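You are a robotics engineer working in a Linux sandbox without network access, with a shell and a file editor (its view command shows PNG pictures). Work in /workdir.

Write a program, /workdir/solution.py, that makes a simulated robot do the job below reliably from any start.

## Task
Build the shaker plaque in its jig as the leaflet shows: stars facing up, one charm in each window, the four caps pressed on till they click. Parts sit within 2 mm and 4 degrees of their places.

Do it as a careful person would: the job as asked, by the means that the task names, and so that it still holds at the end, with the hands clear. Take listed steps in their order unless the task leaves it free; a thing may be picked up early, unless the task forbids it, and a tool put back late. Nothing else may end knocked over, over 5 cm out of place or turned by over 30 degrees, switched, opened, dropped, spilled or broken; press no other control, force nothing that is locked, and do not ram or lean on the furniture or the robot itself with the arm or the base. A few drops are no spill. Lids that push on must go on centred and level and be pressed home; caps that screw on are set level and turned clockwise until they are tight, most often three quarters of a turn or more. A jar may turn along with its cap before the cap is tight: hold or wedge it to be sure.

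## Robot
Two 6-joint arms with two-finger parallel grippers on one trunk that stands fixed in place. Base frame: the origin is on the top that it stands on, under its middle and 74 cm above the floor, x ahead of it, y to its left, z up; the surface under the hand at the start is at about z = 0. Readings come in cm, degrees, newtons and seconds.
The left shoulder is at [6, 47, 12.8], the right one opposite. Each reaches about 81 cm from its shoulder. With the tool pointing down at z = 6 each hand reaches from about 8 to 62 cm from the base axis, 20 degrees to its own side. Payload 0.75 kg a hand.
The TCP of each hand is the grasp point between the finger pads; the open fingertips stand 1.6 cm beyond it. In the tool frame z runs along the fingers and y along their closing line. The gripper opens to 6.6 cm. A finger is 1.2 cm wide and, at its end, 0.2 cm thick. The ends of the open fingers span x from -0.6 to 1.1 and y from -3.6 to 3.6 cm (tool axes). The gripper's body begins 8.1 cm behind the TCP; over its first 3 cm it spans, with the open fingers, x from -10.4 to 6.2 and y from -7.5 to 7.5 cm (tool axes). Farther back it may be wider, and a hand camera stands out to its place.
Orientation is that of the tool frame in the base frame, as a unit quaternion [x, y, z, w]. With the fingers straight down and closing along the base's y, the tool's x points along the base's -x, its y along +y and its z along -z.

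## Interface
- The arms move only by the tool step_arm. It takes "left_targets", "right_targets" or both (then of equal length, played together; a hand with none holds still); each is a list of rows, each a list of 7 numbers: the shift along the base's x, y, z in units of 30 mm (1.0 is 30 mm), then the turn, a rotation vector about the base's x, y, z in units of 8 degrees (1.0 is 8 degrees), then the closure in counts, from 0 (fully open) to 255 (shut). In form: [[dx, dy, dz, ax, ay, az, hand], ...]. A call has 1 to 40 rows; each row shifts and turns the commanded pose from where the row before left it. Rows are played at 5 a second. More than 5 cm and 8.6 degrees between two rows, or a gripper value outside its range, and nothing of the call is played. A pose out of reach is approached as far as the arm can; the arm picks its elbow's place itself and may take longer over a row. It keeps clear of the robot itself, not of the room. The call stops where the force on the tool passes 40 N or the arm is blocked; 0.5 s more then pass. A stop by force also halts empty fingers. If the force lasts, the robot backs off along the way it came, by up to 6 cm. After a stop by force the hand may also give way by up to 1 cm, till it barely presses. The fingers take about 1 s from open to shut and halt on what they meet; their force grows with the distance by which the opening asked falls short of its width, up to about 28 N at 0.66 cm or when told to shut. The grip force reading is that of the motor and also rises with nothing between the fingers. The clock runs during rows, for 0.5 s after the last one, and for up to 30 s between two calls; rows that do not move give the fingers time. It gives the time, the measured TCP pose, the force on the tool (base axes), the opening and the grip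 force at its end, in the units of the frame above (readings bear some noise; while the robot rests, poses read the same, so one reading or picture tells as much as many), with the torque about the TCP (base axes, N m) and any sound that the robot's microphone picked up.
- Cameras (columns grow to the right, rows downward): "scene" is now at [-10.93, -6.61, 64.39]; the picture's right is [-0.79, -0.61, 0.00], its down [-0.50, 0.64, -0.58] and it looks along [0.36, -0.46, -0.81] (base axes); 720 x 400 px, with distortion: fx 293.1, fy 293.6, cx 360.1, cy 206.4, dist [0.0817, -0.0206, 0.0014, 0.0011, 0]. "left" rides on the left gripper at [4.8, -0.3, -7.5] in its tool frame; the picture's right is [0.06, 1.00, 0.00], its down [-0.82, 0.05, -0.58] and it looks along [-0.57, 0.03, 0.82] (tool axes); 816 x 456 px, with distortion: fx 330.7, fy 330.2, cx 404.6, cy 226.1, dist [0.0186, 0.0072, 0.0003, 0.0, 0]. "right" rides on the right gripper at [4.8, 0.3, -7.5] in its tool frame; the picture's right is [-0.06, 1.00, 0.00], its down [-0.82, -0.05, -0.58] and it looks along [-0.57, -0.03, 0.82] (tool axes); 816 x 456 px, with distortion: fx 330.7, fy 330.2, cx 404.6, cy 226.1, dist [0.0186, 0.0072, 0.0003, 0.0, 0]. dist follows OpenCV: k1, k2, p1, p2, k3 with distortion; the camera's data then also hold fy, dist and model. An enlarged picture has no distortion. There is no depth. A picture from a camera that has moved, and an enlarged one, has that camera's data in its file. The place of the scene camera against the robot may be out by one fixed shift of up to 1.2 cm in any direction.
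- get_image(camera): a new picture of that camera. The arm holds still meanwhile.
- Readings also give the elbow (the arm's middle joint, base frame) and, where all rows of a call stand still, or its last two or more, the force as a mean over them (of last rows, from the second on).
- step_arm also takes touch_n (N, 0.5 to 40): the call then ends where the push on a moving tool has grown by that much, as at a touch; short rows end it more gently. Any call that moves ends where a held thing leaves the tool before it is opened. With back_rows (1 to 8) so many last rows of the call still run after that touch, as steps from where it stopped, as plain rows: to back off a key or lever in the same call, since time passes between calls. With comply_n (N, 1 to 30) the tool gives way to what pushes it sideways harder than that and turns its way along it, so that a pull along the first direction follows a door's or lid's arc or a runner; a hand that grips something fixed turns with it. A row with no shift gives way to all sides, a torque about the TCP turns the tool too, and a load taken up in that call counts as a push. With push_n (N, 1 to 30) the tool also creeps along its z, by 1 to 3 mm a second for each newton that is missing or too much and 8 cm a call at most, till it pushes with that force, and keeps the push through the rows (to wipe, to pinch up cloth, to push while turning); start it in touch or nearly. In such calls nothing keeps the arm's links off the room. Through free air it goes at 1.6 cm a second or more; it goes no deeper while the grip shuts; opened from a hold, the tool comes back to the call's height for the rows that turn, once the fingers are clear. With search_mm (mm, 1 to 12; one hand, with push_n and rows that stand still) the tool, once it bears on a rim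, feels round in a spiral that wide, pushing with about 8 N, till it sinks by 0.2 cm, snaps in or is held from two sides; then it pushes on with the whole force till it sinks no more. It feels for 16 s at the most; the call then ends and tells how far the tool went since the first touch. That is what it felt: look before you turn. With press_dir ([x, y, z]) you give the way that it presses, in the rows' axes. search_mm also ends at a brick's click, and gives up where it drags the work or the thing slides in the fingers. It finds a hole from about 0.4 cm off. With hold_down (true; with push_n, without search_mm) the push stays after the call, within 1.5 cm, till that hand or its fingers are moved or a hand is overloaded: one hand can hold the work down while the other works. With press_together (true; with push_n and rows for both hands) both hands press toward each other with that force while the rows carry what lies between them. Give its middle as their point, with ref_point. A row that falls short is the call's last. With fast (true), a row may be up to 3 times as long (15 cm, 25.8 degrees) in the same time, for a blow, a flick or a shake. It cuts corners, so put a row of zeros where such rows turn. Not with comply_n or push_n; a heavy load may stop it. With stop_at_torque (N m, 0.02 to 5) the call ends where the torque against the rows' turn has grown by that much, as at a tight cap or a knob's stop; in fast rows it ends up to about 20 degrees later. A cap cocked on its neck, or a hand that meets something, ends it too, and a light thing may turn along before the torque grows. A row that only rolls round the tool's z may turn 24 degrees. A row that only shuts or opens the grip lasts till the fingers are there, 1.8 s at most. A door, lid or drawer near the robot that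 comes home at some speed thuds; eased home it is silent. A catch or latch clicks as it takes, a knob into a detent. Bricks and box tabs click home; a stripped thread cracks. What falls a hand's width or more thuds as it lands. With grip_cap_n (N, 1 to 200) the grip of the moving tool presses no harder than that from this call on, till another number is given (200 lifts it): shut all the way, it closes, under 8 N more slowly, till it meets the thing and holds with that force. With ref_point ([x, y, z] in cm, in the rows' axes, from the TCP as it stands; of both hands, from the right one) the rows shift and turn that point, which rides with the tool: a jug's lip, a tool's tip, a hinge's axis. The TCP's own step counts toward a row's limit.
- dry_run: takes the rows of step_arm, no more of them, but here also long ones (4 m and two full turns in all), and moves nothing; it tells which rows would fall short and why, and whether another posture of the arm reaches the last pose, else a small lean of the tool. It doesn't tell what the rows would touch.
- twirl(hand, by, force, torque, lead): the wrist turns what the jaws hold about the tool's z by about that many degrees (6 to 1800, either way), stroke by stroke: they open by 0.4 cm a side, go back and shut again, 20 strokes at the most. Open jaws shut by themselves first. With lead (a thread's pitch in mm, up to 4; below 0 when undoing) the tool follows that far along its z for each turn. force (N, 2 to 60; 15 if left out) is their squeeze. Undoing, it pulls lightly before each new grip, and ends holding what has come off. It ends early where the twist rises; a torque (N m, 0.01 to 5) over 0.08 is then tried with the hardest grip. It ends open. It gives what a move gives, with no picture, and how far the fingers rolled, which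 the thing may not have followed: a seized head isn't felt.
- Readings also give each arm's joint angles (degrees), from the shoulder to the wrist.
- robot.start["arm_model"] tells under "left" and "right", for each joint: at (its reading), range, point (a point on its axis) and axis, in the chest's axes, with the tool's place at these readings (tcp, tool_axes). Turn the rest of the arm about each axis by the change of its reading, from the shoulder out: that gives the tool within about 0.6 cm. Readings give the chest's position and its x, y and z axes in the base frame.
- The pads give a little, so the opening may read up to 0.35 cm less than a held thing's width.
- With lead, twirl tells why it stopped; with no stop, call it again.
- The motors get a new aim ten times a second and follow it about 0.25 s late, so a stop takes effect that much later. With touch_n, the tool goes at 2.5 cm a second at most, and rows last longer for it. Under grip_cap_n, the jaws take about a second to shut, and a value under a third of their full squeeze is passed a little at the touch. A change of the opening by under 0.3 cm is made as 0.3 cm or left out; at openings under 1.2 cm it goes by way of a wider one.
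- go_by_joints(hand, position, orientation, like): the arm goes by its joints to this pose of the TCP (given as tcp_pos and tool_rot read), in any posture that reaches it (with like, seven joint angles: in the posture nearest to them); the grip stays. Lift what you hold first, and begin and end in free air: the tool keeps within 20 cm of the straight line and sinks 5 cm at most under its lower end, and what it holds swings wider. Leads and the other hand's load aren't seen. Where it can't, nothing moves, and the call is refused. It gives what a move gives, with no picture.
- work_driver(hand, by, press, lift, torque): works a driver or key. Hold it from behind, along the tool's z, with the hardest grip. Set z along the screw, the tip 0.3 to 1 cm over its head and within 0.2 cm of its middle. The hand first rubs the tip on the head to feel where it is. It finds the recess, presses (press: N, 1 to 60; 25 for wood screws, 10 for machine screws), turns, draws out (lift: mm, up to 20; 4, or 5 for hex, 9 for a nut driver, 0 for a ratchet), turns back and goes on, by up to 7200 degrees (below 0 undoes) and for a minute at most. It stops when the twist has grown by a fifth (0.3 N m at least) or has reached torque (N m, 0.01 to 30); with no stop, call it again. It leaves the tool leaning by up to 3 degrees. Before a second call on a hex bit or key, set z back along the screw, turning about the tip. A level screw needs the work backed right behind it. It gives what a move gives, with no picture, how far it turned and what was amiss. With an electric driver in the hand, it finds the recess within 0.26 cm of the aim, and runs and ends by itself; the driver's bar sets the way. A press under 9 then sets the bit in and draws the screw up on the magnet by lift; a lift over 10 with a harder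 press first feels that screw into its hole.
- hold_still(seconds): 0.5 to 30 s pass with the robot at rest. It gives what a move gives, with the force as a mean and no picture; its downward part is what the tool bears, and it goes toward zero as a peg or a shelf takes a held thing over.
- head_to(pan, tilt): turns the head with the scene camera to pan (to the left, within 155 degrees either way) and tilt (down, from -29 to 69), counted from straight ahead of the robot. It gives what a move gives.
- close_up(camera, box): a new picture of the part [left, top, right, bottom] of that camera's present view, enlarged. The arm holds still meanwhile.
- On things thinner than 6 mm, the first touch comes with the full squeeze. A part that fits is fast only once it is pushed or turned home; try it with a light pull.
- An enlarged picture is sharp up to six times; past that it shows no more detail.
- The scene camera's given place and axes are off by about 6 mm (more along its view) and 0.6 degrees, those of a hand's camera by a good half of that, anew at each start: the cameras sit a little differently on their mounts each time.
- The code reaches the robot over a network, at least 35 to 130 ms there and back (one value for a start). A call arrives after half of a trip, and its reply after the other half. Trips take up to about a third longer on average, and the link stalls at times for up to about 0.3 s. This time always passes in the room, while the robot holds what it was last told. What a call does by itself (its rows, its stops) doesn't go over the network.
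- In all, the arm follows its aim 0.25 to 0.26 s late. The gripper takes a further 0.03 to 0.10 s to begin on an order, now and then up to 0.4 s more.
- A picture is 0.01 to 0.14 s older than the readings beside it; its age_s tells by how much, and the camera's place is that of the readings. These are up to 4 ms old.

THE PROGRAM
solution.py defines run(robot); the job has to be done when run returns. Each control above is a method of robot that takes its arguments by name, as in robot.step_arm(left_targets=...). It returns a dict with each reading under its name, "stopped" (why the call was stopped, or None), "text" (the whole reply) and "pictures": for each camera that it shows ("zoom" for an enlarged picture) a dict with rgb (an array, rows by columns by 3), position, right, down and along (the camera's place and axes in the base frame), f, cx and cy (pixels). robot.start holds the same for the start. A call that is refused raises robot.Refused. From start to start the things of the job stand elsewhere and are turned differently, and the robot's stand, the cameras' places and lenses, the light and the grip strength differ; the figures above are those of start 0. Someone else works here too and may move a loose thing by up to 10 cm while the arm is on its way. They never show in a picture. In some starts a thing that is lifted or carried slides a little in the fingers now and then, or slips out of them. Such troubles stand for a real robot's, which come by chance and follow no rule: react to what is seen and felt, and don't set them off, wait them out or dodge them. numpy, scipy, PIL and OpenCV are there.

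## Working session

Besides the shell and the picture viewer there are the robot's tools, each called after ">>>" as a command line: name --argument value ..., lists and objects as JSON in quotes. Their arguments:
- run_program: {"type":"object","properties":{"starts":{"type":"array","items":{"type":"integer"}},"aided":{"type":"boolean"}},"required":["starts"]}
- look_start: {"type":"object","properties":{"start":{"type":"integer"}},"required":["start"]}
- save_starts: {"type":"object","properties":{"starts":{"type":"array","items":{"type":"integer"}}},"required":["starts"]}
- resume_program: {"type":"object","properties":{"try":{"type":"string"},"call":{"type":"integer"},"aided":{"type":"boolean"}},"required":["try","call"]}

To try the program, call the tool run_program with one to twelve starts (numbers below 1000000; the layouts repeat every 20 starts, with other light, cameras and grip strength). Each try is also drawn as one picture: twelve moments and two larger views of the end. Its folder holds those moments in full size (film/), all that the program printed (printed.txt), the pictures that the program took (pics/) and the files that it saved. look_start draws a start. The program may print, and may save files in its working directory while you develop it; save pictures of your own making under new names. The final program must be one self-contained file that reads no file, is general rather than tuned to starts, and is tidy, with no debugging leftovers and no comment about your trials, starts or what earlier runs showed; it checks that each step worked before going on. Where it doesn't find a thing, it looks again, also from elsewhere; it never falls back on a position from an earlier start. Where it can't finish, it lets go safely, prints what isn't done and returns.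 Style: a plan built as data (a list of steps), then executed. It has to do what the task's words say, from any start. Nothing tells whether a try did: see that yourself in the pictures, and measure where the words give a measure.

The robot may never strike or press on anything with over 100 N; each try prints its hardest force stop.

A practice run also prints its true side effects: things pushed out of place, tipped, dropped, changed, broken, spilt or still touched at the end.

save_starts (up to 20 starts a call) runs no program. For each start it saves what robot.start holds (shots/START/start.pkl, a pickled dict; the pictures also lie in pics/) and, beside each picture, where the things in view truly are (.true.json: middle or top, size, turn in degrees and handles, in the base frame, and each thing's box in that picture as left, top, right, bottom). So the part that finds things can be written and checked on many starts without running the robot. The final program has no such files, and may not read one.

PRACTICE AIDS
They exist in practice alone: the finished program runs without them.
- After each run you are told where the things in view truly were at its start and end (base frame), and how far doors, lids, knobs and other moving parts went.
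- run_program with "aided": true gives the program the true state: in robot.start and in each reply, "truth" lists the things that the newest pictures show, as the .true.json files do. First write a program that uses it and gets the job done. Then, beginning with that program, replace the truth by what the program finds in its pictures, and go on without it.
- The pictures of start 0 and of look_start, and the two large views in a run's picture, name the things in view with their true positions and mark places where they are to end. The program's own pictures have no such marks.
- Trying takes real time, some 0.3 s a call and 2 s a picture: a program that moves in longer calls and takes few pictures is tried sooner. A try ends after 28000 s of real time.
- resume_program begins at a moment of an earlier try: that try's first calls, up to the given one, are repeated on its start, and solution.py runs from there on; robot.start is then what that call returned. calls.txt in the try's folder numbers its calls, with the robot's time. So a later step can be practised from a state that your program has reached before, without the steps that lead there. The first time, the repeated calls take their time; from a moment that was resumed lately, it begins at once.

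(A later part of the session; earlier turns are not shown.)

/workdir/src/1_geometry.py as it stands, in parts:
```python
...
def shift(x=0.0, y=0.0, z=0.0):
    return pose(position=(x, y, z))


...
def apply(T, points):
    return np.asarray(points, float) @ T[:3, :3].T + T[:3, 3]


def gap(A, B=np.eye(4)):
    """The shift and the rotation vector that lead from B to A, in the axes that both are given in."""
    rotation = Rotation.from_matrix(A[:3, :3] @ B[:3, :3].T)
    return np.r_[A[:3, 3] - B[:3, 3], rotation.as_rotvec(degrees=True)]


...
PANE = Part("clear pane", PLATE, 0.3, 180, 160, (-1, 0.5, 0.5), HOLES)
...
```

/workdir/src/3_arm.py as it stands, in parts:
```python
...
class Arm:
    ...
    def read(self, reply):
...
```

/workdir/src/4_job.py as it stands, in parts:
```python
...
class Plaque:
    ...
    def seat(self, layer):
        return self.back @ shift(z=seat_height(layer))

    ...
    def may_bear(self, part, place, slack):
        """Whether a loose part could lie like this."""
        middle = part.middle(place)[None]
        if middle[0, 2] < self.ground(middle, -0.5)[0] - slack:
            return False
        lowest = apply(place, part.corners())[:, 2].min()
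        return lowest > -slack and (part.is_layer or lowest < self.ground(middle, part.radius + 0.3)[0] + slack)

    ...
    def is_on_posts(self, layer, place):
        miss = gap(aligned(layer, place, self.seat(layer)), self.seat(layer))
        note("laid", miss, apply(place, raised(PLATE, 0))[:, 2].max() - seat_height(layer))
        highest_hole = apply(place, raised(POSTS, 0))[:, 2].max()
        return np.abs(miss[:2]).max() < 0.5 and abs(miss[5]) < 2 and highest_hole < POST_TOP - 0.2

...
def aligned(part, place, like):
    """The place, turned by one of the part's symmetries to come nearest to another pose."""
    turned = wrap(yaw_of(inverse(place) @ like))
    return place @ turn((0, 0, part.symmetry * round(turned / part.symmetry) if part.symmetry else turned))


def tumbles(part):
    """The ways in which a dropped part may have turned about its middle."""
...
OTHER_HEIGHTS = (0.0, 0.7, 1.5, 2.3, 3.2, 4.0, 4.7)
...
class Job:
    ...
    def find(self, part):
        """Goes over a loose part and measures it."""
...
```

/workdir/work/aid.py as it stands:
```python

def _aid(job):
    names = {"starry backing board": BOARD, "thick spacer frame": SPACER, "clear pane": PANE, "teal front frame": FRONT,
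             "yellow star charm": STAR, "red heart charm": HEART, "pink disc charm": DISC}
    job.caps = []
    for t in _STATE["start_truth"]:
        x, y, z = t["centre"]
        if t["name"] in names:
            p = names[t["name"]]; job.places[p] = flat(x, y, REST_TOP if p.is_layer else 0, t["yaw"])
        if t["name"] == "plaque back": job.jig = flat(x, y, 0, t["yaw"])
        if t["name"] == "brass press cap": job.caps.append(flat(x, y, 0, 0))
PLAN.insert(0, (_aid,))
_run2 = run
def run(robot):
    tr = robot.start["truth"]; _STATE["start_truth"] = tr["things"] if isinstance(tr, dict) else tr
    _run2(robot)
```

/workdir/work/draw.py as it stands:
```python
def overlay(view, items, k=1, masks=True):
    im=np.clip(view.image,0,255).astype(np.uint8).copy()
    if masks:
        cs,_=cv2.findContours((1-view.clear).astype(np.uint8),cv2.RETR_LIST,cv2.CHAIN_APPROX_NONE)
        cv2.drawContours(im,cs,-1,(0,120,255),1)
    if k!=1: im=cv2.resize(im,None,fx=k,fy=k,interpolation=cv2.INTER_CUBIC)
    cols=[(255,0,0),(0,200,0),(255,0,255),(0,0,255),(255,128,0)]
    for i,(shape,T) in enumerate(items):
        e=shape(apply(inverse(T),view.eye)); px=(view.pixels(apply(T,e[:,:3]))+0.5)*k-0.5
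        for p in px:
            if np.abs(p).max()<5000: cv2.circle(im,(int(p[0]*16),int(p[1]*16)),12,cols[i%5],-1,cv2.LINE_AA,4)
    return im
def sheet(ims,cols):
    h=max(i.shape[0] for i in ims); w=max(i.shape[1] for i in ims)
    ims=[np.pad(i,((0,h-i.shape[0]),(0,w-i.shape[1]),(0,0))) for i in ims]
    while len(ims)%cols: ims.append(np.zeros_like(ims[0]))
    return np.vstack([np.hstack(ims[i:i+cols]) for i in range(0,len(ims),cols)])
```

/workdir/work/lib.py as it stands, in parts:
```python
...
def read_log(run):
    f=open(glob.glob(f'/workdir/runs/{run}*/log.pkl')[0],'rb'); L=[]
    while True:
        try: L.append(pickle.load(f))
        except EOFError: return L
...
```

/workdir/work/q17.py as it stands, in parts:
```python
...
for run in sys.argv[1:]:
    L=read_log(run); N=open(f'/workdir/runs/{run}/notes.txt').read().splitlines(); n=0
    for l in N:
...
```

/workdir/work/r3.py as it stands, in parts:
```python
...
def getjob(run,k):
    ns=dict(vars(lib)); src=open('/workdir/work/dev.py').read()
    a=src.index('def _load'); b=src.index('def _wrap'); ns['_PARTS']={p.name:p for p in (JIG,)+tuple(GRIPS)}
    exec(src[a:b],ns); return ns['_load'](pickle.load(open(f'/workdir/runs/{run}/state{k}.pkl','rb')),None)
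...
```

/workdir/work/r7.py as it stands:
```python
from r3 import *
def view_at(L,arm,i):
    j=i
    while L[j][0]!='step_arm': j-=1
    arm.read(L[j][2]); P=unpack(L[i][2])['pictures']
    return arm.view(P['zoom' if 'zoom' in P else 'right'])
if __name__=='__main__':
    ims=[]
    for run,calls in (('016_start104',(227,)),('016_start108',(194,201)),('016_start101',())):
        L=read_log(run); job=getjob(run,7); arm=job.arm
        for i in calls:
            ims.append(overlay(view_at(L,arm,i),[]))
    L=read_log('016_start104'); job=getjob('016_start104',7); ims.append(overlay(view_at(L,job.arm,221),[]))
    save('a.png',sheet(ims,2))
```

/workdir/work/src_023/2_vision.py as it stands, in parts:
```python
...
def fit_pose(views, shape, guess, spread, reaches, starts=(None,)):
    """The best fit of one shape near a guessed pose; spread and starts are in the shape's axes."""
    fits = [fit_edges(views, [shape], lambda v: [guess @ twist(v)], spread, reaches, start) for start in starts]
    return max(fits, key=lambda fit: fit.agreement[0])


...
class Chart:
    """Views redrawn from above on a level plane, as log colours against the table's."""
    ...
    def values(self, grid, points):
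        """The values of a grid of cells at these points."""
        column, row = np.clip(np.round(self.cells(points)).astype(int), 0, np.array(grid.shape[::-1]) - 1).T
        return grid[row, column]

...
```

```bash
cd /workdir && grep -A4 "measure clear pane" runs/0[12]*/notes.txt | grep -E "measure clear|truth" | sed "s/  */ /g; s/array//g; s/notes.txt//; s/runs.//" | awk '/measure/{m=$0; next} {print m, "|", $4,$5,$6,$7,$8,$9,$10}' | cut -c1-170; cat work/q17.py
```

```text
017_start1014/:492 781s measure clear pane 0.43 [0.79] 2 [ 29.85 -45.25 1.46] 85.22 0.04 | (([ 30.3, -44. , 1.6]), {'tilt': 0})
018_start1020/:244 412s measure clear pane 0.45 [0.81] 3 [ 31.04 -43.18 1.44] 85.18 0.49 | (([ 30.2, -43.4, 1.6]), {'tilt': 0}) 
018_start31/:193 310s measure clear pane 0.43 [0.78] 2 [ 30.29 -43.63 1.42] 94.80 0.05 | (([ 29.4, -43.3, 1.6]), {'tilt': 0}) 
019_start1004/:284 455s measure clear pane 0.47 [0.94] 2 [ 30.64 -43.64 1.38] 90.00 0.05 | (([ 29. , -43.2, 1.6]), {'tilt': 0})
019_start1007/:195 301s measure clear pane 0.43 [0.86] 4 [ 31.33 -45.57 1.5 ] 90.12 6.15 | (([ 30.2, -43.5, 1.6]), {'tilt': 0}) 
019_start1012/:206 327s measure clear pane 0.45 [0.81] 2 [ 34.61 -44.03 1.34] 96.48 0.04 | (([ 35. , -43.2, 1.6]), {'tilt': 0})
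022_start1004/:245 394s measure clear pane 0.46 [0.92] 14 [ 30.72 -43.83 1.42] 89.97 0.60 | (([ 29. , -43.2, 1.6]), {'tilt': 0})
022_start1006/:202 320s measure clear pane 0.41 [0.74] 2 [ 29.74 -44.79 1.41] 93.54 0.19 | (([ 29.9, -44. , 1.6]), {'tilt': 0})
022_start1007/:193 289s measure clear pane 0.44 [0.83] 2 [ 31.31 -45.63 1.4 ] 90.16 0.01 | (([ 30.2, -43.5, 1.6]), {'tilt': 0}) 
022_start1012/:233 373s measure clear pane 0.45 [0.81] 2 [ 34.63 -44.06 1.39] 96.52 0.02 | (([ 35. , -43.2, 1.6]), {'tilt': 0})
022_start1018/:205 340s measure clear pane 0.45 [0.72] 2 [ 28.62 -41.48 1.38] 84.21 0.02 | (([ 30.2, -43.3, 1.6]), {'tilt': 0}) 
022_start25/:245 393s measure clear pane 0.40 [0.86] 2 [ 30.13 -43.85 1.33] 86.88 0.32 | (([ 29.8, -44.1, 1.6]), {'tilt': 0}) 
023_start42/:208 322s measure clear pane 0.47 [0.82] 3 [ 30.31 -44.57 1.54] 90.13 1.13 | (([ 29.9, -43.7, 1.6]), {'tilt': 0}) 
023_start42/:245 398s measure clear pane 0.16 [0.47] 55 [ 33.85 -44.56 2.22] 89.99 19.31 | (([ 28.1, -23.1, 3.8]), {'tilt': 10}) 
023_start42/:257 414s measure clear pane 0.36 [0.84] 119 [ 28.37 -23.93 3.4 ] 90.05 9.00 | (([ 28.1, -23.1, 3.8]), {'tilt': 10}) 
023_start42/:260 419s measure clear pane 0.49 [0.84] 1 [ 28.34 -23.93 3.4 ] 90.02 9.02 | (([ 28.1, -23.1, 3.8]), {'tilt': 10}) 
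023_start42/:297 475s measure clear pane 0.47 [0.66] 3 [ 29.21 -23.75 5.15] 90.41 2.24 | (([ 28.9, -23.1, 6.1]), {'tilt': 11}) 
023_start42/:332 538s measure clear pane 0.43 [0.44] 2 [ 29.38 -24.37 4.71] 89.24 0.02 | (([ 29. , -23.6, 6.1]), {'tilt': 11})
023_start42/:337 547s measure clear pane 0.33 [0.55] 102 [ 29.54 -24.31 2.81] 89.34 1.83 | (([ 29. , -23.6, 6.1]), {'tilt': 11})
023_start42/:347 562s measure clear pane 0.40 [0.68] 62 [ 29.22 -24.08 2.38] 89.03 8.26 | (([ 29. , -23.6, 6.1]), {'tilt': 11})
023_start42/:350 566s measure clear pane 0.36 [0.53] 17 [ 29.62 -24.08 4.97] 89.00 40.22 | (([ 29. , -23.6, 6.1]), {'tilt': 11})
023_start42/:355 575s measure clear pane 0.34 [0.56] 115 [ 29.23 -24.36 5.57] 89.37 0.93 | (([ 29. , -23.6, 6.1]), {'tilt': 11})
023_start42/:360 587s measure clear pane 0.35 [0.64] 118 [ 29.53 -24.25 4.14] 89.02 19.62 | (([ 29. , -23.6, 6.1]), {'tilt': 11})
023_start42/:363 592s measure clear pane 0.42 [0.56] 6 [ 29.62 -24.42 4.97] 89.04 38.96 | (([ 29. , -23.6, 6.1]), {'tilt': 11})
023_start42/:368 605s measure clear pane 0.34 [0.54] 80 [ 28.49 -24.09 4.95] -90.74 3.39 | (([ 29. , -23.6, 6.1]), {'tilt': 11})
023_start42/:375 620s measure clear pane 0.12 [0.15] 2 [16.59 -8.66 1.37] 24.36 0.01 | (([ 29. , -23.6, 6.1]), {'tilt': 11})
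023_start42/:380 630s measure clear pane 0.35 [0.61] 119 [ 29.47 -24.26 3.69] 89.05 12.23 | (([ 29. , -23.6, 6.1]), {'tilt': 11})
023_start42/:383 634s measure clear pane 0.40 [0.53] 4 [ 29.23 -24.35 5.49] 89.36 2.38 | (([ 29. , -23.6, 6.1]), {'tilt': 11})
023_start42/:388 650s measure clear pane 0.17 [0.44] 19 [ 34.15 -42.68 0.61] 90.00 6.02 | (([ 29. , -23.6, 6.1]), {'tilt': 11})
023_start42/:393 662s measure clear pane 0.33 [0.64] 119 [ 29.34 -24.37 5.54] 89.48 4.52 | (([ 29. , -23.6, 6.1]), {'tilt': 11})
023_start42/:396 667s measure clear pane 0.51 [0.7] 3 [ 29.27 -24.43 5.79] 89.36 11.31 | (([ 29. , -23.6, 6.1]), {'tilt': 11})
023_start42/:426 717s measure clear pane 0.47 [0.58] 12 [ 29.72 -24.33 4.5 ] 89.68 37.26 | (([ 28.9, -23.6, 5.9]), {'tilt': 19}) 
023_start42/:431 727s measure clear pane 0.39 [0.6] 57 [ 29.33 -24.23 3.63] 89.91 25.57 | (([ 28.9, -23.6, 5.9]), {'tilt': 19}) 
023_start42/:441 742s measure clear pane 0.40 [0.63] 59 [ 29.47 -23.95 4.65] 91.08 21.47 | (([ 28.9, -23.6, 5.9]), {'tilt': 19}) 
023_start42/:444 746s measure clear pane 0.47 [0.53] 6 [ 27.91 -24.08 3.1 ] -89.98 25.45 | (([ 28.9, -23.6, 5.9]), {'tilt': 19}) 
023_start42/:449 754s measure clear pane 0.38 [0.5] 117 [ 27.98 -24.03 3.28] -88.02 9.52 | (([ 28.9, -23.6, 5.9]), {'tilt': 19}) 
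023_start42/:454 767s measure clear pane 0.41 [0.6] 59 [ 28.9 -23.02 2.72] 90.61 18.56 | (([ 28.9, -23.6, 5.9]), {'tilt': 19}) 
023_start42/:459 779s measure clear pane 0.37 [0.56] 119 [ 27.93 -23.97 3.11] -89.98 26.52 | (([ 28.9, -23.6, 5.9]), {'tilt': 19}) 
023_start42/:466 793s measure clear pane 0.14 [0.15] 2 [13.46 3.91 1.4 ] 165.24 0.01 | (([ 28.9, -23.6, 5.9]), {'tilt': 19}) 
023_start42/:471 804s measure clear pane 0.40 [0.64] 62 [ 29.13 -24.25 2.55] 90.53 15.13 | (([ 28.9, -23.6, 5.9]), {'tilt': 19}) 
023_start42/:474 808s measure clear pane 0.36 [0.49] 59 [ 27.97 -24.09 3.16] -87.89 8.23 | (([ 28.9, -23.6, 5.9]), {'tilt': 19}) 
023_start42/:479 824s measure clear pane 0.16 [0.48] 14 [ 34.09 -47.22 1.07] 90.09 6.22 | (([ 28.9, -23.6, 5.9]), {'tilt': 19}) 
023_start42/:484 836s measure clear pane 0.34 [0.56] 119 [ 27.83 -23.98 3.19] -89.88 23.07 | (([ 28.9, -23.6, 5.9]), {'tilt': 19}) 
023_start42/:489 854s measure clear pane 0.40 [0.55] 119 [ 29.49 -24.03 4.9 ] 91.71 20.54 | (([ 28.9, -23.6, 5.9]), {'tilt': 19}) 
023_start42/:505 874s measure clear pane 0.39 [0.63] 49 [ 29.57 -24.28 4.61] 92.31 21.88 | (([ 28.9, -23.6, 5.9]), {'tilt': 19}) 
023_start42/:508 878s measure clear pane 0.50 [0.61] 3 [ 29.66 -24.45 5.08] 89.54 38.70 | (([ 28.9, -23.6, 5.9]), {'tilt': 19}) 
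023_start42/:530 935s measure clear pane 0.16 [0.56] 43 [ 28.27 -24.02 2.03] -90.00 1.73 | (([ 29.3, -22.7, 3.3]), {'tilt': 156}) 
023_start42/:535 945s measure clear pane 0.28 [0.47] 119 [ 28.27 -24.05 2.02] -89.92 0.58 | (([ 29.3, -22.7, 3.3]), {'tilt': 156}) 
023_start42/:545 962s measure clear pane 0.38 [0.51] 37 [ 29.84 -24.94 2.69] 118.71 24.20 | (([ 29.3, -22.7, 3.3]), {'tilt': 156}) 
023_start42/:550 970s measure clear pane 0.29 [0.5] 116 [ 28.34 -24.1 2.2 ] -89.84 4.52 | (([ 29.3, -22.7, 3.3]), {'tilt': 156}) 
023_start42/:555 984s measure clear pane 0.29 [0.5] 119 [ 28.29 -24.01 2.08] -89.75 2.69 | (([ 29.3, -22.7, 3.3]), {'tilt': 156}) 
023_start42/:560 998s measure clear pane 0.36 [0.41] 50 [ 29.85 -25.05 1.78] 117.85 3.17 | (([ 29.3, -22.7, 3.3]), {'tilt': 156}) 
023_start42/:567 1012s measure clear pane 0.12 [0.12] 2 [21.52 -0. 1.39] 131.02 0.01 | (([ 29.3, -22.7, 3.3]), {'tilt': 156}) 
023_start42/:572 1022s measure clear pane 0.36 [0.44] 46 [ 29.82 -24.9 1.78] 117.73 13.97 | (([ 29.3, -22.7, 3.3]), {'tilt': 156}) 
023_start42/:577 1038s measure clear pane 0.16 [0.48] 2 [ 34.07 -46.89 1.03] 89.96 0.01 | (([ 29.3, -22.7, 3.3]), {'tilt': 156}) 
023_start42/:582 1049s measure clear pane 0.30 [0.5] 118 [ 28.38 -24.01 2.3 ] -90.11 4.88 | (([ 29.3, -22.7, 3.3]), {'tilt': 156}) 
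023_start42/:587 1068s measure clear pane 0.27 [0.54] 117 [ 28.29 -24.03 2.04] -89.73 2.12 | (([ 29.3, -22.7, 3.3]), {'tilt': 156}) 
023_start42/:603 1090s measure clear pane 0.39 [0.5] 71 [ 28.25 -24.07 1.96] -89.80 1.34 | (([ 29.3, -22.7, 3.3]), {'tilt': 156}) 
023_start42/:608 1098s measure clear pane 0.31 [0.46] 58 [ 30.13 -25.57 2.22] 119.28 9.95 | (([ 29.3, -22.7, 3.3]), {'tilt': 156}) 
023_start42/:613 1112s measure clear pane 0.28 [0.48] 121 [ 28.29 -24.02 2.19] -89.61 5.12 | (([ 29.3, -22.7, 3.3]), {'tilt': 156}) 
023_start42/:618 1126s measure clear pane 0.36 [0.42] 45 [ 29.85 -25.07 1.79] 117.36 16.00 | (([ 29.3, -22.7, 3.3]), {'tilt': 156}) 
023_start42/:625 1139s measure clear pane 0.12 [0.14] 2 [16.99 -8.81 1.42] 24.73 0.01 | (([ 29.3, -22.7, 3.3]), {'tilt': 156}) 
023_start42/:632 1159s measure clear pane 0.16 [0.49] 8 [ 34.12 -47.08 1.58] 90.04 16.83 | (([ 29.3, -22.7, 3.3]), {'tilt': 156}) 
023_start42/:637 1170s measure clear pane 0.30 [0.49] 115 [ 28.36 -24.05 2.17] -90.16 4.11 | (([ 29.3, -22.7, 3.3]), {'tilt': 156}) 
023_start42/:642 1189s measure clear pane 0.29 [0.54] 119 [ 28.24 -24.06 1.84] -89.66 1.71 | (([ 29.3, -22.7, 3.3]), {'tilt': 156}) 
023_start42/:658 1211s measure clear pane 0.38 [0.51] 59 [ 29.71 -24.84 2.47] 119.07 17.06 | (([ 29.3, -22.7, 3.3]), {'tilt': 156}) 
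023_start42/:663 1219s measure clear pane 0.30 [0.48] 118 [ 28.23 -24.07 1.83] -89.78 0.28 | (([ 29.3, -22.7, 3.3]), {'tilt': 156}) 
023_start42/:668 1233s measure clear pane 0.28 [0.48] 123 [ 28.27 -24.01 2.13] -89.78 2.83 | (([ 29.3, -22.7, 3.3]), {'tilt': 156}) 
023_start42/:673 1247s measure clear pane 0.36 [0.37] 38 [ 29.92 -25.1 1.84] 117.95 18.17 | (([ 29.3, -22.7, 3.3]), {'tilt': 156}) 
023_start42/:680 1261s measure clear pane 0.12 [0.15] 2 [21.44 0.18 1.49] 131.75 0.04 | (([ 29.3, -22.7, 3.3]), {'tilt': 156}) 
023_start42/:685 1271s measure clear pane 0.36 [0.39] 47 [ 30.15 -25.49 2.37] 117.73 19.40 | (([ 29.3, -22.7, 3.3]), {'tilt': 156}) 
023_start42/:690 1286s measure clear pane 0.17 [0.39] 6 [ 34.73 -46.39 4.09] 90.96 1.93 | (([ 29.3, -22.7, 3.3]), {'tilt': 156}) 
023_start42/:695 1298s measure clear pane 0.28 [0.49] 119 [ 28.34 -24.03 2.26] -90.08 5.46 | (([ 29.3, -22.7, 3.3]), {'tilt': 156}) 
023_start42/:700 1317s measure clear pane 0.29 [0.52] 121 [ 28.27 -24.02 1.91] -89.81 0.69 | (([ 29.3, -22.7, 3.3]), {'tilt': 156}) 
023_start42/:716 1338s measure clear pane 0.38 [0.49] 89 [ 28.24 -24.04 1.95] -89.79 1.56 | (([ 29.3, -22.7, 3.3]), {'tilt': 156}) 
023_start42/:721 1347s measure clear pane 0.32 [0.56] 117 [ 29.92 -24.97 2.15] 115.44 26.19 | (([ 29.3, -22.7, 3.3]), {'tilt': 156}) 
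023_start42/:726 1361s measure clear pane 0.29 [0.5] 118 [ 28.29 -24. 2.21] -89.73 5.22 | (([ 29.3, -22.7, 3.3]), {'tilt': 156}) 
023_start42/:731 1375s measure clear pane 0.17 [0.54] 5 [ 34.11 -44.98 0.66] 89.38 4.25 | (([ 29.3, -22.7, 3.3]), {'tilt': 156}) 
023_start42/:738 1391s measure clear pane 0.12 [0.15] 2 [16.44 -8.76 1.45] 26.75 0.02 | (([ 29.3, -22.7, 3.3]), {'tilt': 156}) 
023_start42/:743 1401s measure clear pane 0.36 [0.44] 49 [ 30.15 -25.58 2.55] 117.92 17.71 | (([ 29.3, -22.7, 3.3]), {'tilt': 156}) 
023_start42/:748 1416s measure clear pane 0.16 [0.45] 11 [ 34.13 -42.85 0.45] 90.01 5.31 | (([ 29.3, -22.7, 3.3]), {'tilt': 156}) 
023_start42/:753 1427s measure clear pane 0.28 [0.49] 117 [ 28.3 -24.01 2.12] -89.97 3.24 | (([ 29.3, -22.7, 3.3]), {'tilt': 156}) 
023_start42/:758 1446s measure clear pane 0.28 [0.54] 122 [ 28.25 -24.05 1.8 ] -89.82 2.47 | (([ 29.3, -22.7, 3.3]), {'tilt': 156}) 
023_start47/:292 456s measure clear pane 0.45 [0.81] 1 [ 31.3 -42.69 1.41] 90.28 0.02 | (([ 30.2, -43.5, 1.6]), {'tilt': 0}) 
023_start47/:310 486s measure clear pane 0.33 [0.77] 46 [ 31.12 -44.4 3.61] 90.94 34.33 | (([ 29.9, -43.6, 1.6]), {'tilt': 0}) 
023_start47/:313 490s measure clear pane 0.35 [0.9] 17 [ 30.91 -43.02 1.58] 91.03 3.84 | (([ 29.9, -43.6, 1.6]), {'tilt': 0}) 
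023_start49/:214 339s measure clear pane 0.48 [0.86] 1 [ 29.46 -43.51 1.44] 91.21 0.08 | (([ 30.7, -43.5, 1.6]), {'tilt': 0}) 
023_start50/:206 313s measure clear pane 0.48 [0.92] 1 [ 31.44 -42.62 1.42] 95.14 0.05 | (([ 30.6, -43.1, 1.6]), {'tilt': 0}) 
023_start51/:244 374s measure clear pane 0.48 [0.85] 37 [ 28.41 -23.87 3.11] 90.02 5.68 | (([ 27.9, -23.1, 3.5]), {'tilt': 0}) 
023_start55/:202 290s measure clear pane 0.43 [0.88] 1 [ 31.25 -43.73 1.41] 96.63 0.04 | (([ 30. , -43.1, 1.6]), {'tilt': 0})
024_start1004/:205 306s measure clear pane 0.46 [0.93] 1 [ 30.72 -43.75 1.43] 90.01 0.03 | (([ 29. , -43.2, 1.6]), {'tilt': 0})
024_start1009/:223 357s measure clear pane 0.42 [0.88] 1 [ 31.52 -43.79 1.37] 91.36 0.05 | (([ 30.7, -43.5, 1.6]), {'tilt': 0}) 
024_start1018/:225 370s measure clear pane 0.45 [0.75] 3 [ 28.59 -41.54 1.32] 83.99 3.36 | (([ 30.2, -43.3, 1.6]), {'tilt': 0}) 
024_start42/:205 317s measure clear pane 0.45 [0.81] 1 [ 30.28 -44.57 1.56] 89.97 0.11 | (([ 29.9, -43.7, 1.6]), {'tilt': 0}) 
024_start63/:294 443s measure clear pane 0.44 [0.82] 1 [ 30.29 -43.37 1.47] 88.77 0.02 | (([ 29.9, -43.5, 1.6]), {'tilt': 0}) 
027_start1030/:394 621s measure clear pane 0.47 [0.9] 1 [ 30.64 -42.71 1.37] 94.95 0.07 | (([ 30.6, -43.1, 1.6]), {'tilt': 0}) 
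027_start1031/:269 426s measure clear pane 0.48 [0.85] 1 [ 29.65 -42.06 1.38] 94.67 0.04 | (([ 29.5, -43.3, 1.6]), {'tilt': 0}) 
027_start1032/:360 581s measure clear pane 0.45 [0.81] 11 [ 36.04 -42.76 1.41] 96.22 1.01 | (([ 35. , -43.2, 1.6]), {'tilt': 0})
027_start1036/:294 416s measure clear pane 0.45 [0.9] 1 [ 31.1 -43.68 1.27] 87.32 0.22 | (([ 29.6, -44.1, 1.6]), {'tilt': 0}) 
027_start1036/:315 448s measure clear pane 0.24 [0.94] 45 [ 30.41 -39.46 1.04] 88.38 7.86 | (([ 29. , -39.7, 1.4]), {'tilt': 6})
027_start1036/:318 452s measure clear pane 0.47 [0.76] 1 [ 30.46 -39.39 1.14] 88.26 7.66 | (([ 29. , -39.7, 1.4]), {'tilt': 6})
027_start1037/:403 639s measure clear pane 0.40 [0.8] 1 [ 36.72 -44.95 1.4 ] 94.17 0.11 | (([ 34.9, -44. , 1.6]), {'tilt': 0})
029_start1045/:509 770s measure clear pane 0.45 [0.88] 1 [ 30.73 -44.88 1.37] 86.93 0.19 | (([ 29.8, -44.2, 1.6]), {'tilt': 0}) 
029_start1045/:534 805s measure clear pane 0.43 [0.72] 59 [ 30.21 -43.1 2.09] 85.75 19.46 | (([ 29.3, -42.7, 1.6]), {'tilt': 0}) 
029_start1051/:335 506s measure clear pane 0.46 [0.85] 1 [ 29.82 -43.13 1.38] 94.80 0.02 | (([ 29.4, -43.3, 1.6]), {'tilt': 0}) 
029_start1054/:339 486s measure clear pane 0.44 [0.77] 1 [ 30.45 -43.87 1.5 ] 85.27 0.04 | (([ 30.3, -44. , 1.6]), {'tilt': 0})
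029_start1054/:367 526s measure clear pane 0.56 [0.8] 1 [ 27.77 -21.91 4.63] 96.37 0.00 | (([ 27.4, -22.3, 4.9]), {'tilt': 0}) 
from r7 import *
import time,sys,lib
# re-measure every charm look that failed before
for run in sys.argv[1:]:
    L=read_log(run); N=open(f'/workdir/runs/{run}/notes.txt').read().splitlines(); n=0
    for l in N:
        w=l.split()
        if '=====' in l:
            k=int(w[3]); job=getjob(run,f'{k}_{w[0]}'); arm=job.arm
        m=re.match(r'(\d+) \d+s measure (star charm|heart charm|disc charm) ([\d.-]+) \[([\d. ]+)\] \d+ \[(.*?)\] (\S+) (\S+)',l)
        if not m or float(m[4])>0.76: continue
        n+=1
        if n>14: break
        part={p.name:p for p in GRIPS}[m[2]]; i=int(m[1]); p=np.array(m[5].split(),float)
        g=flat(p[0],p[1],job.plaque.ground(p[None])[0],float(m[6]))
        wv=view_at(L,arm,i-1); z=view_at(L,arm,i); arm.look=lambda: wv; arm.zoom=lambda *a: z
        got=[]; lib.note=lambda *a: got.append(a)
        t=time.time(); s=job.measure(part,g); t=time.time()-t
        tr=L[i-1][2].get('truth') or L[i][2].get('truth'); tr=tr['things'] if isinstance(tr,dict) else tr
        c=[x for x in tr if m[2] in x['name']]; c=c[0] if c else None
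        a=got[-1] if got else None
        print(run,i,part.name[:5],'old',m[4],'| new',a and (a[3],a[5],round(a[7])),s and (part.middle(s.place),round(np.degrees(np.arctan2(s.place[1,2],s.place[0,2])))),'truth',c and (c['centre'],c.get('tilt')),f'{t:.1f}s',flush=True)
```

```bash
cd /workdir/work && cat r7.py lib.py | head -60; nproc
```

```text
from r3 import *
def view_at(L,arm,i):
    j=i
    while L[j][0]!='step_arm': j-=1
    arm.read(L[j][2]); P=unpack(L[i][2])['pictures']
    return arm.view(P['zoom' if 'zoom' in P else 'right'])
if __name__=='__main__':
    ims=[]
    for run,calls in (('016_start104',(227,)),('016_start108',(194,201)),('016_start101',())):
        L=read_log(run); job=getjob(run,7); arm=job.arm
        for i in calls:
            ims.append(overlay(view_at(L,arm,i),[]))
    L=read_log('016_start104'); job=getjob('016_start104',7); ims.append(overlay(view_at(L,job.arm,221),[]))
    save('a.png',sheet(ims,2))
"""Loads the src files into one namespace, with overlay helpers."""
import sys, glob, json, pickle, os
sys.path.insert(0,'/workdir/work')
_src=''.join(open(f).read()+'\n' for f in sorted(glob.glob('/workdir/src/[0-9]_*.py')))
exec(compile(_src,'sol','exec'))
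exec(open('/workdir/work/draw.py').read())
from util import load, save
class FakeRobot:
    def __init__(s,start): s.start=start
def start_of(n): return pickle.load(open(f'/workdir/shots/{n%20}/start.pkl','rb'))
np.set_printoptions(precision=2,suppress=True,linewidth=200)
def note(*a):
    if VERBOSE[0]: print(CUR[0],*[f"{x:.2f}" if isinstance(x,float) else x for x in a])
def truth_near(*a): return None
VERBOSE=[True]; CUR=[0]
def unpack(r):
    r=dict(r)
    if r.get('pictures'): r['pictures']={k:dict(p,rgb=cv2.imdecode(p['rgb'],1)) for k,p in r['pictures'].items()}
    return r
def read_log(run):
    f=open(glob.glob(f'/workdir/runs/{run}*/log.pkl')[0],'rb'); L=[]
    while True:
        try: L.append(pickle.load(f))
        except EOFError: return L
class End(BaseException): pass
class Replay:
    """Gives back the recorded replies; skips or repeats moves so as to stay in step with the pictures."""
    class Refused(Exception): pass
    def __init__(s,run,stop=10**9): s.L=read_log(run); s.start=unpack(s.L[0][2]); s.i=0; s.stop=stop; s.last=s.start
    def __getattr__(s,name):
        def call(**k):
            pic=name in('get_image','close_up')
            j=s.i+1
            if pic:
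                while j<len(s.L) and s.L[j][0]!=name: j+=1
            elif j<len(s.L) and s.L[j][0] in('get_image','close_up'): return s.last
            if j>=len(s.L) or j>s.stop: raise End
            s.i=CUR[0]=j; r=unpack(s.L[j][2])
            if not pic: s.last=r
            return r
        return call
FITS=[]
_fe=fit_edges
def fit_edges(views,shapes,place,spread,reaches,start=None):
    f=_fe(views,shapes,place,spread,reaches,start)
    if KEEP[0](CUR[0]):
2
```

```bash
cd /workdir/work && cat > q20.py <<'E'
from r7 import *
import time,sys,lib
lib.VERBOSE[0]=False
SECT={'ends':[np.array([(s*x,y,0) for x in (6.1,7.5) for y in np.arange(-1,1.1,.25)]+[(s*7.6,y,0) for y in(-2.1,-1.6,1.6,2.1)]) for s in(-1,1)],
 'sides':[np.array([(x,s*2.1,0) for x in np.arange(-6,6.1,.5)]) for s in(-1,1)]}
for run in sys.argv[1:]:
    L=read_log(run); N=open(f'/workdir/runs/{run}/notes.txt').read().splitlines(); n=0
    for l in N:
        w=l.split()
        if '=====' in l: st=f'{w[3]}_{w[0]}'
        m=re.match(r'(\d+) \d+s measure clear pane ([\d.-]+) \[([\d. ]+)\] \d+ \[(.*?)\] (\S+) (\S+)',l)
        if not m: continue
        p=np.array(m[4].split(),float)
        if p[1]<-30 or n>3: continue
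        n+=1
        job=getjob(run,st); arm=job.arm; plaque=job.plaque; i=int(m[1]); wide=view_at(L,arm,i); part=PANE
        guess=plaque.seat(PANE); t=time.time()
        ch=Chart([wide], plaque.back[:2, 3] - 9, plaque.back[:2, 3] + 9, plaque.top, 6)
        tints=np.array([np.median(ch.values(ch.red,apply(plaque.back,s))) for s in SECT['ends']+SECT['sides']])
        seen=np.array([np.mean(ch.values(ch.seen,apply(plaque.back,s))) for s in SECT['ends']+SECT['sides']])
        places=[Chart([wide], guess[:2, 3] - 12.4, guess[:2, 3] + 12.4, z + .3,6).find(part)[0][1] for z in OTHER_HEIGHTS]
        places += [plaque.back @ shift(z=z) for z in OTHER_HEIGHTS]
        starts=[T@u for T in places for u in tumbles(part)]
        fits=[fit_pose([wide],part.edges,T,(0.4,0.4,0.5,9,9,6),(0.5,0.3,0.15,0.08,0.04)) for T in starts if plaque.may_bear(part,T,0.8)]
        fits=[f for f in fits if plaque.may_bear(part,f.poses[0],0.4)]
        def d(fs):
            if not fs: return None
            f=max(fs,key=lambda f:f.agreement[0]); T=f.poses[0]
            return round(f.agreement[0],2),gap(aligned(part,T,guess),guess).round(1).tolist()
        tr=L[i][2].get('truth'); tr=tr['things'] if isinstance(tr,dict) else tr
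        c=[x for x in tr if 'pane' in x['name']]; c=c[0] if c else None
        print(run[:3],run[9:],i,tints*100//1,seen.min().round(1),'on',d([f for f in fits if plaque.is_on_posts(part,f.poses[0])])[:1] if any(plaque.is_on_posts(part,f.poses[0]) for f in fits) else None,'off',d([f for f in fits if not plaque.is_on_posts(part,f.poses[0])]),'T',c and (c['centre'],c.get('tilt')),f'{time.time()-t:.0f}s',flush=True)
E
(python q20.py 029_start1051 029_start1054 029_start1045 023_start42 023_start51 024_start60 024_start61 024_start63 024_start1004 > a.txt 2>&1 & python q20.py 027_start1030 027_start1031 027_start1032 027_start1033 027_start1035 027_start1036 027_start1037 024_start65 024_start66 024_start1018 > b.txt 2>&1; wait); cat a.txt b.txt | cut -c1-200
```

```text
029 1051 357 [ -2. -12. -11. -12.] 1.0 on (np.float64(0.93),) off (np.float64(0.82), [0.0, -3.1, -0.3, 0.1, -2.6, 0.4]) T ([27.9, -26.6, 4.5], 7) 3s
029 1054 367 [-11.   0. -12. -11.] 1.0 on (np.float64(0.87),) off (np.float64(0.8), [-0.5, 0.9, 1.3, 0.3, -0.0, 6.3]) T ([27.4, -22.3, 4.9], 0) 3s
029 1054 394 [-6. -6. -6. -6.] 1.0 on (np.float64(0.86),) off (np.float64(0.75), [-0.2, -1.4, 1.3, -0.0, -28.0, -0.2]) T ([27.9, -23.1, 3.5], 0) 3s
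029 1045 564 [-6. -6. -6. -6.] 1.0 on (np.float64(0.87),) off (np.float64(0.75), [-0.1, -0.0, 0.7, -0.1, -23.1, -0.1]) T ([28.0, -23.2, 3.5], 0) 3s
Traceback (most recent call last):
  File "/workdir/work/q20.py", line 16, in <module>
    job=getjob(run,st); arm=job.arm; plaque=job.plaque; i=int(m[1]); wide=view_at(L,arm,i); part=PANE
                                                                          ~~~~~~~^^^^^^^^^
  File "/workdir/work/r7.py", line 5, in view_at
    arm.read(L[j][2]); P=unpack(L[i][2])['pictures']
    ~~~~~~~~^^^^^^^^^
  File "sol", line 741, in read
AttributeError: 'Arm' object has no attribute 'slips'
027 1030 423 [-5. -6. -6. -5.] 1.0 on (np.float64(0.82),) off (np.float64(0.67), [0.1, -0.0, 0.6, -2.6, 17.2, -0.8]) T ([27.8, -23.2, 3.5], 0) 3s
027 1031 303 [-6. -6. -6. -6.] 1.0 on (np.float64(0.87),) off (np.float64(0.73), [-0.2, -0.1, 0.6, -0.6, -24.5, -0.1]) T ([27.9, -23.3, 3.5], 0) 3s
027 1032 390 [-11. -13. -12. -12.] 1.0 on (np.float64(0.9),) off (np.float64(0.86), [0.3, -0.3, 1.6, -0.7, -0.7, 0.3]) T ([33.3, -23.5, 4.9], 0) 3s
027 1032 461 [-12. -13. -12. -12.] 1.0 on (np.float64(0.88),) off (np.float64(0.81), [-0.1, -1.0, 1.4, 0.6, -0.4, 1.1]) T ([32.9, -24.1, 4.9], 0) 3s
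027 1032 486 [-5. -6. -6. -6.] 1.0 on (np.float64(0.85),) off (np.float64(0.75), [-0.1, -1.4, 0.6, -1.3, -22.2, -0.4]) T ([32.9, -23.1, 3.5], 0) 3s
027 1033 298 [-6. -6. -6. -6.] 1.0 on (np.float64(0.85),) off (np.float64(0.72), [-0.0, -0.1, 0.6, -1.7, 16.8, -0.8]) T ([27.8, -23.2, 3.5], 0) 3s
027 1035 359 [-4. -6. -5. -5.] 1.0 on (np.float64(0.91),) off (np.float64(0.72), [-0.0, -0.1, 0.6, -1.9, 18.4, -0.1]) T ([27.8, -23.4, 3.5], 0) 3s
027 1036 345 [-6. -6. -6. -6.] 1.0 on (np.float64(0.91),) off (np.float64(0.74), [0.1, 0.1, 0.7, -0.5, 21.2, -0.1]) T ([28.0, -23.1, 3.5], 0) 3s
027 1037 436 [-6. -7. -6. -6.] 1.0 on (np.float64(0.88),) off (np.float64(0.7), [0.0, -0.0, 0.5, -1.0, 20.4, -0.2]) T ([32.8, -23.4, 3.5], 0) 3s
024 65 284 [-5. -6. -5. -6.] 1.0 on (np.float64(0.86),) off (np.float64(0.79), [0.1, -1.8, 0.8, -0.3, 23.2, -0.4]) T ([27.9, -23.1, 3.5], 0) 3s
024 66 243 [-6. -6. -6. -6.] 1.0 on (np.float64(0.91),) off (np.float64(0.74), [-0.1, -0.0, 0.7, -0.1, -24.3, -0.1]) T ([28.0, -23.1, 3.5], 0) 3s
024 1018 254 [-5. -6. -6. -6.] 1.0 on (np.float64(0.86),) off (np.float64(0.77), [-0.2, -1.4, 1.7, -1.4, -31.7, -0.6]) T ([27.9, -23.2, 3.5], 0) 3s
```

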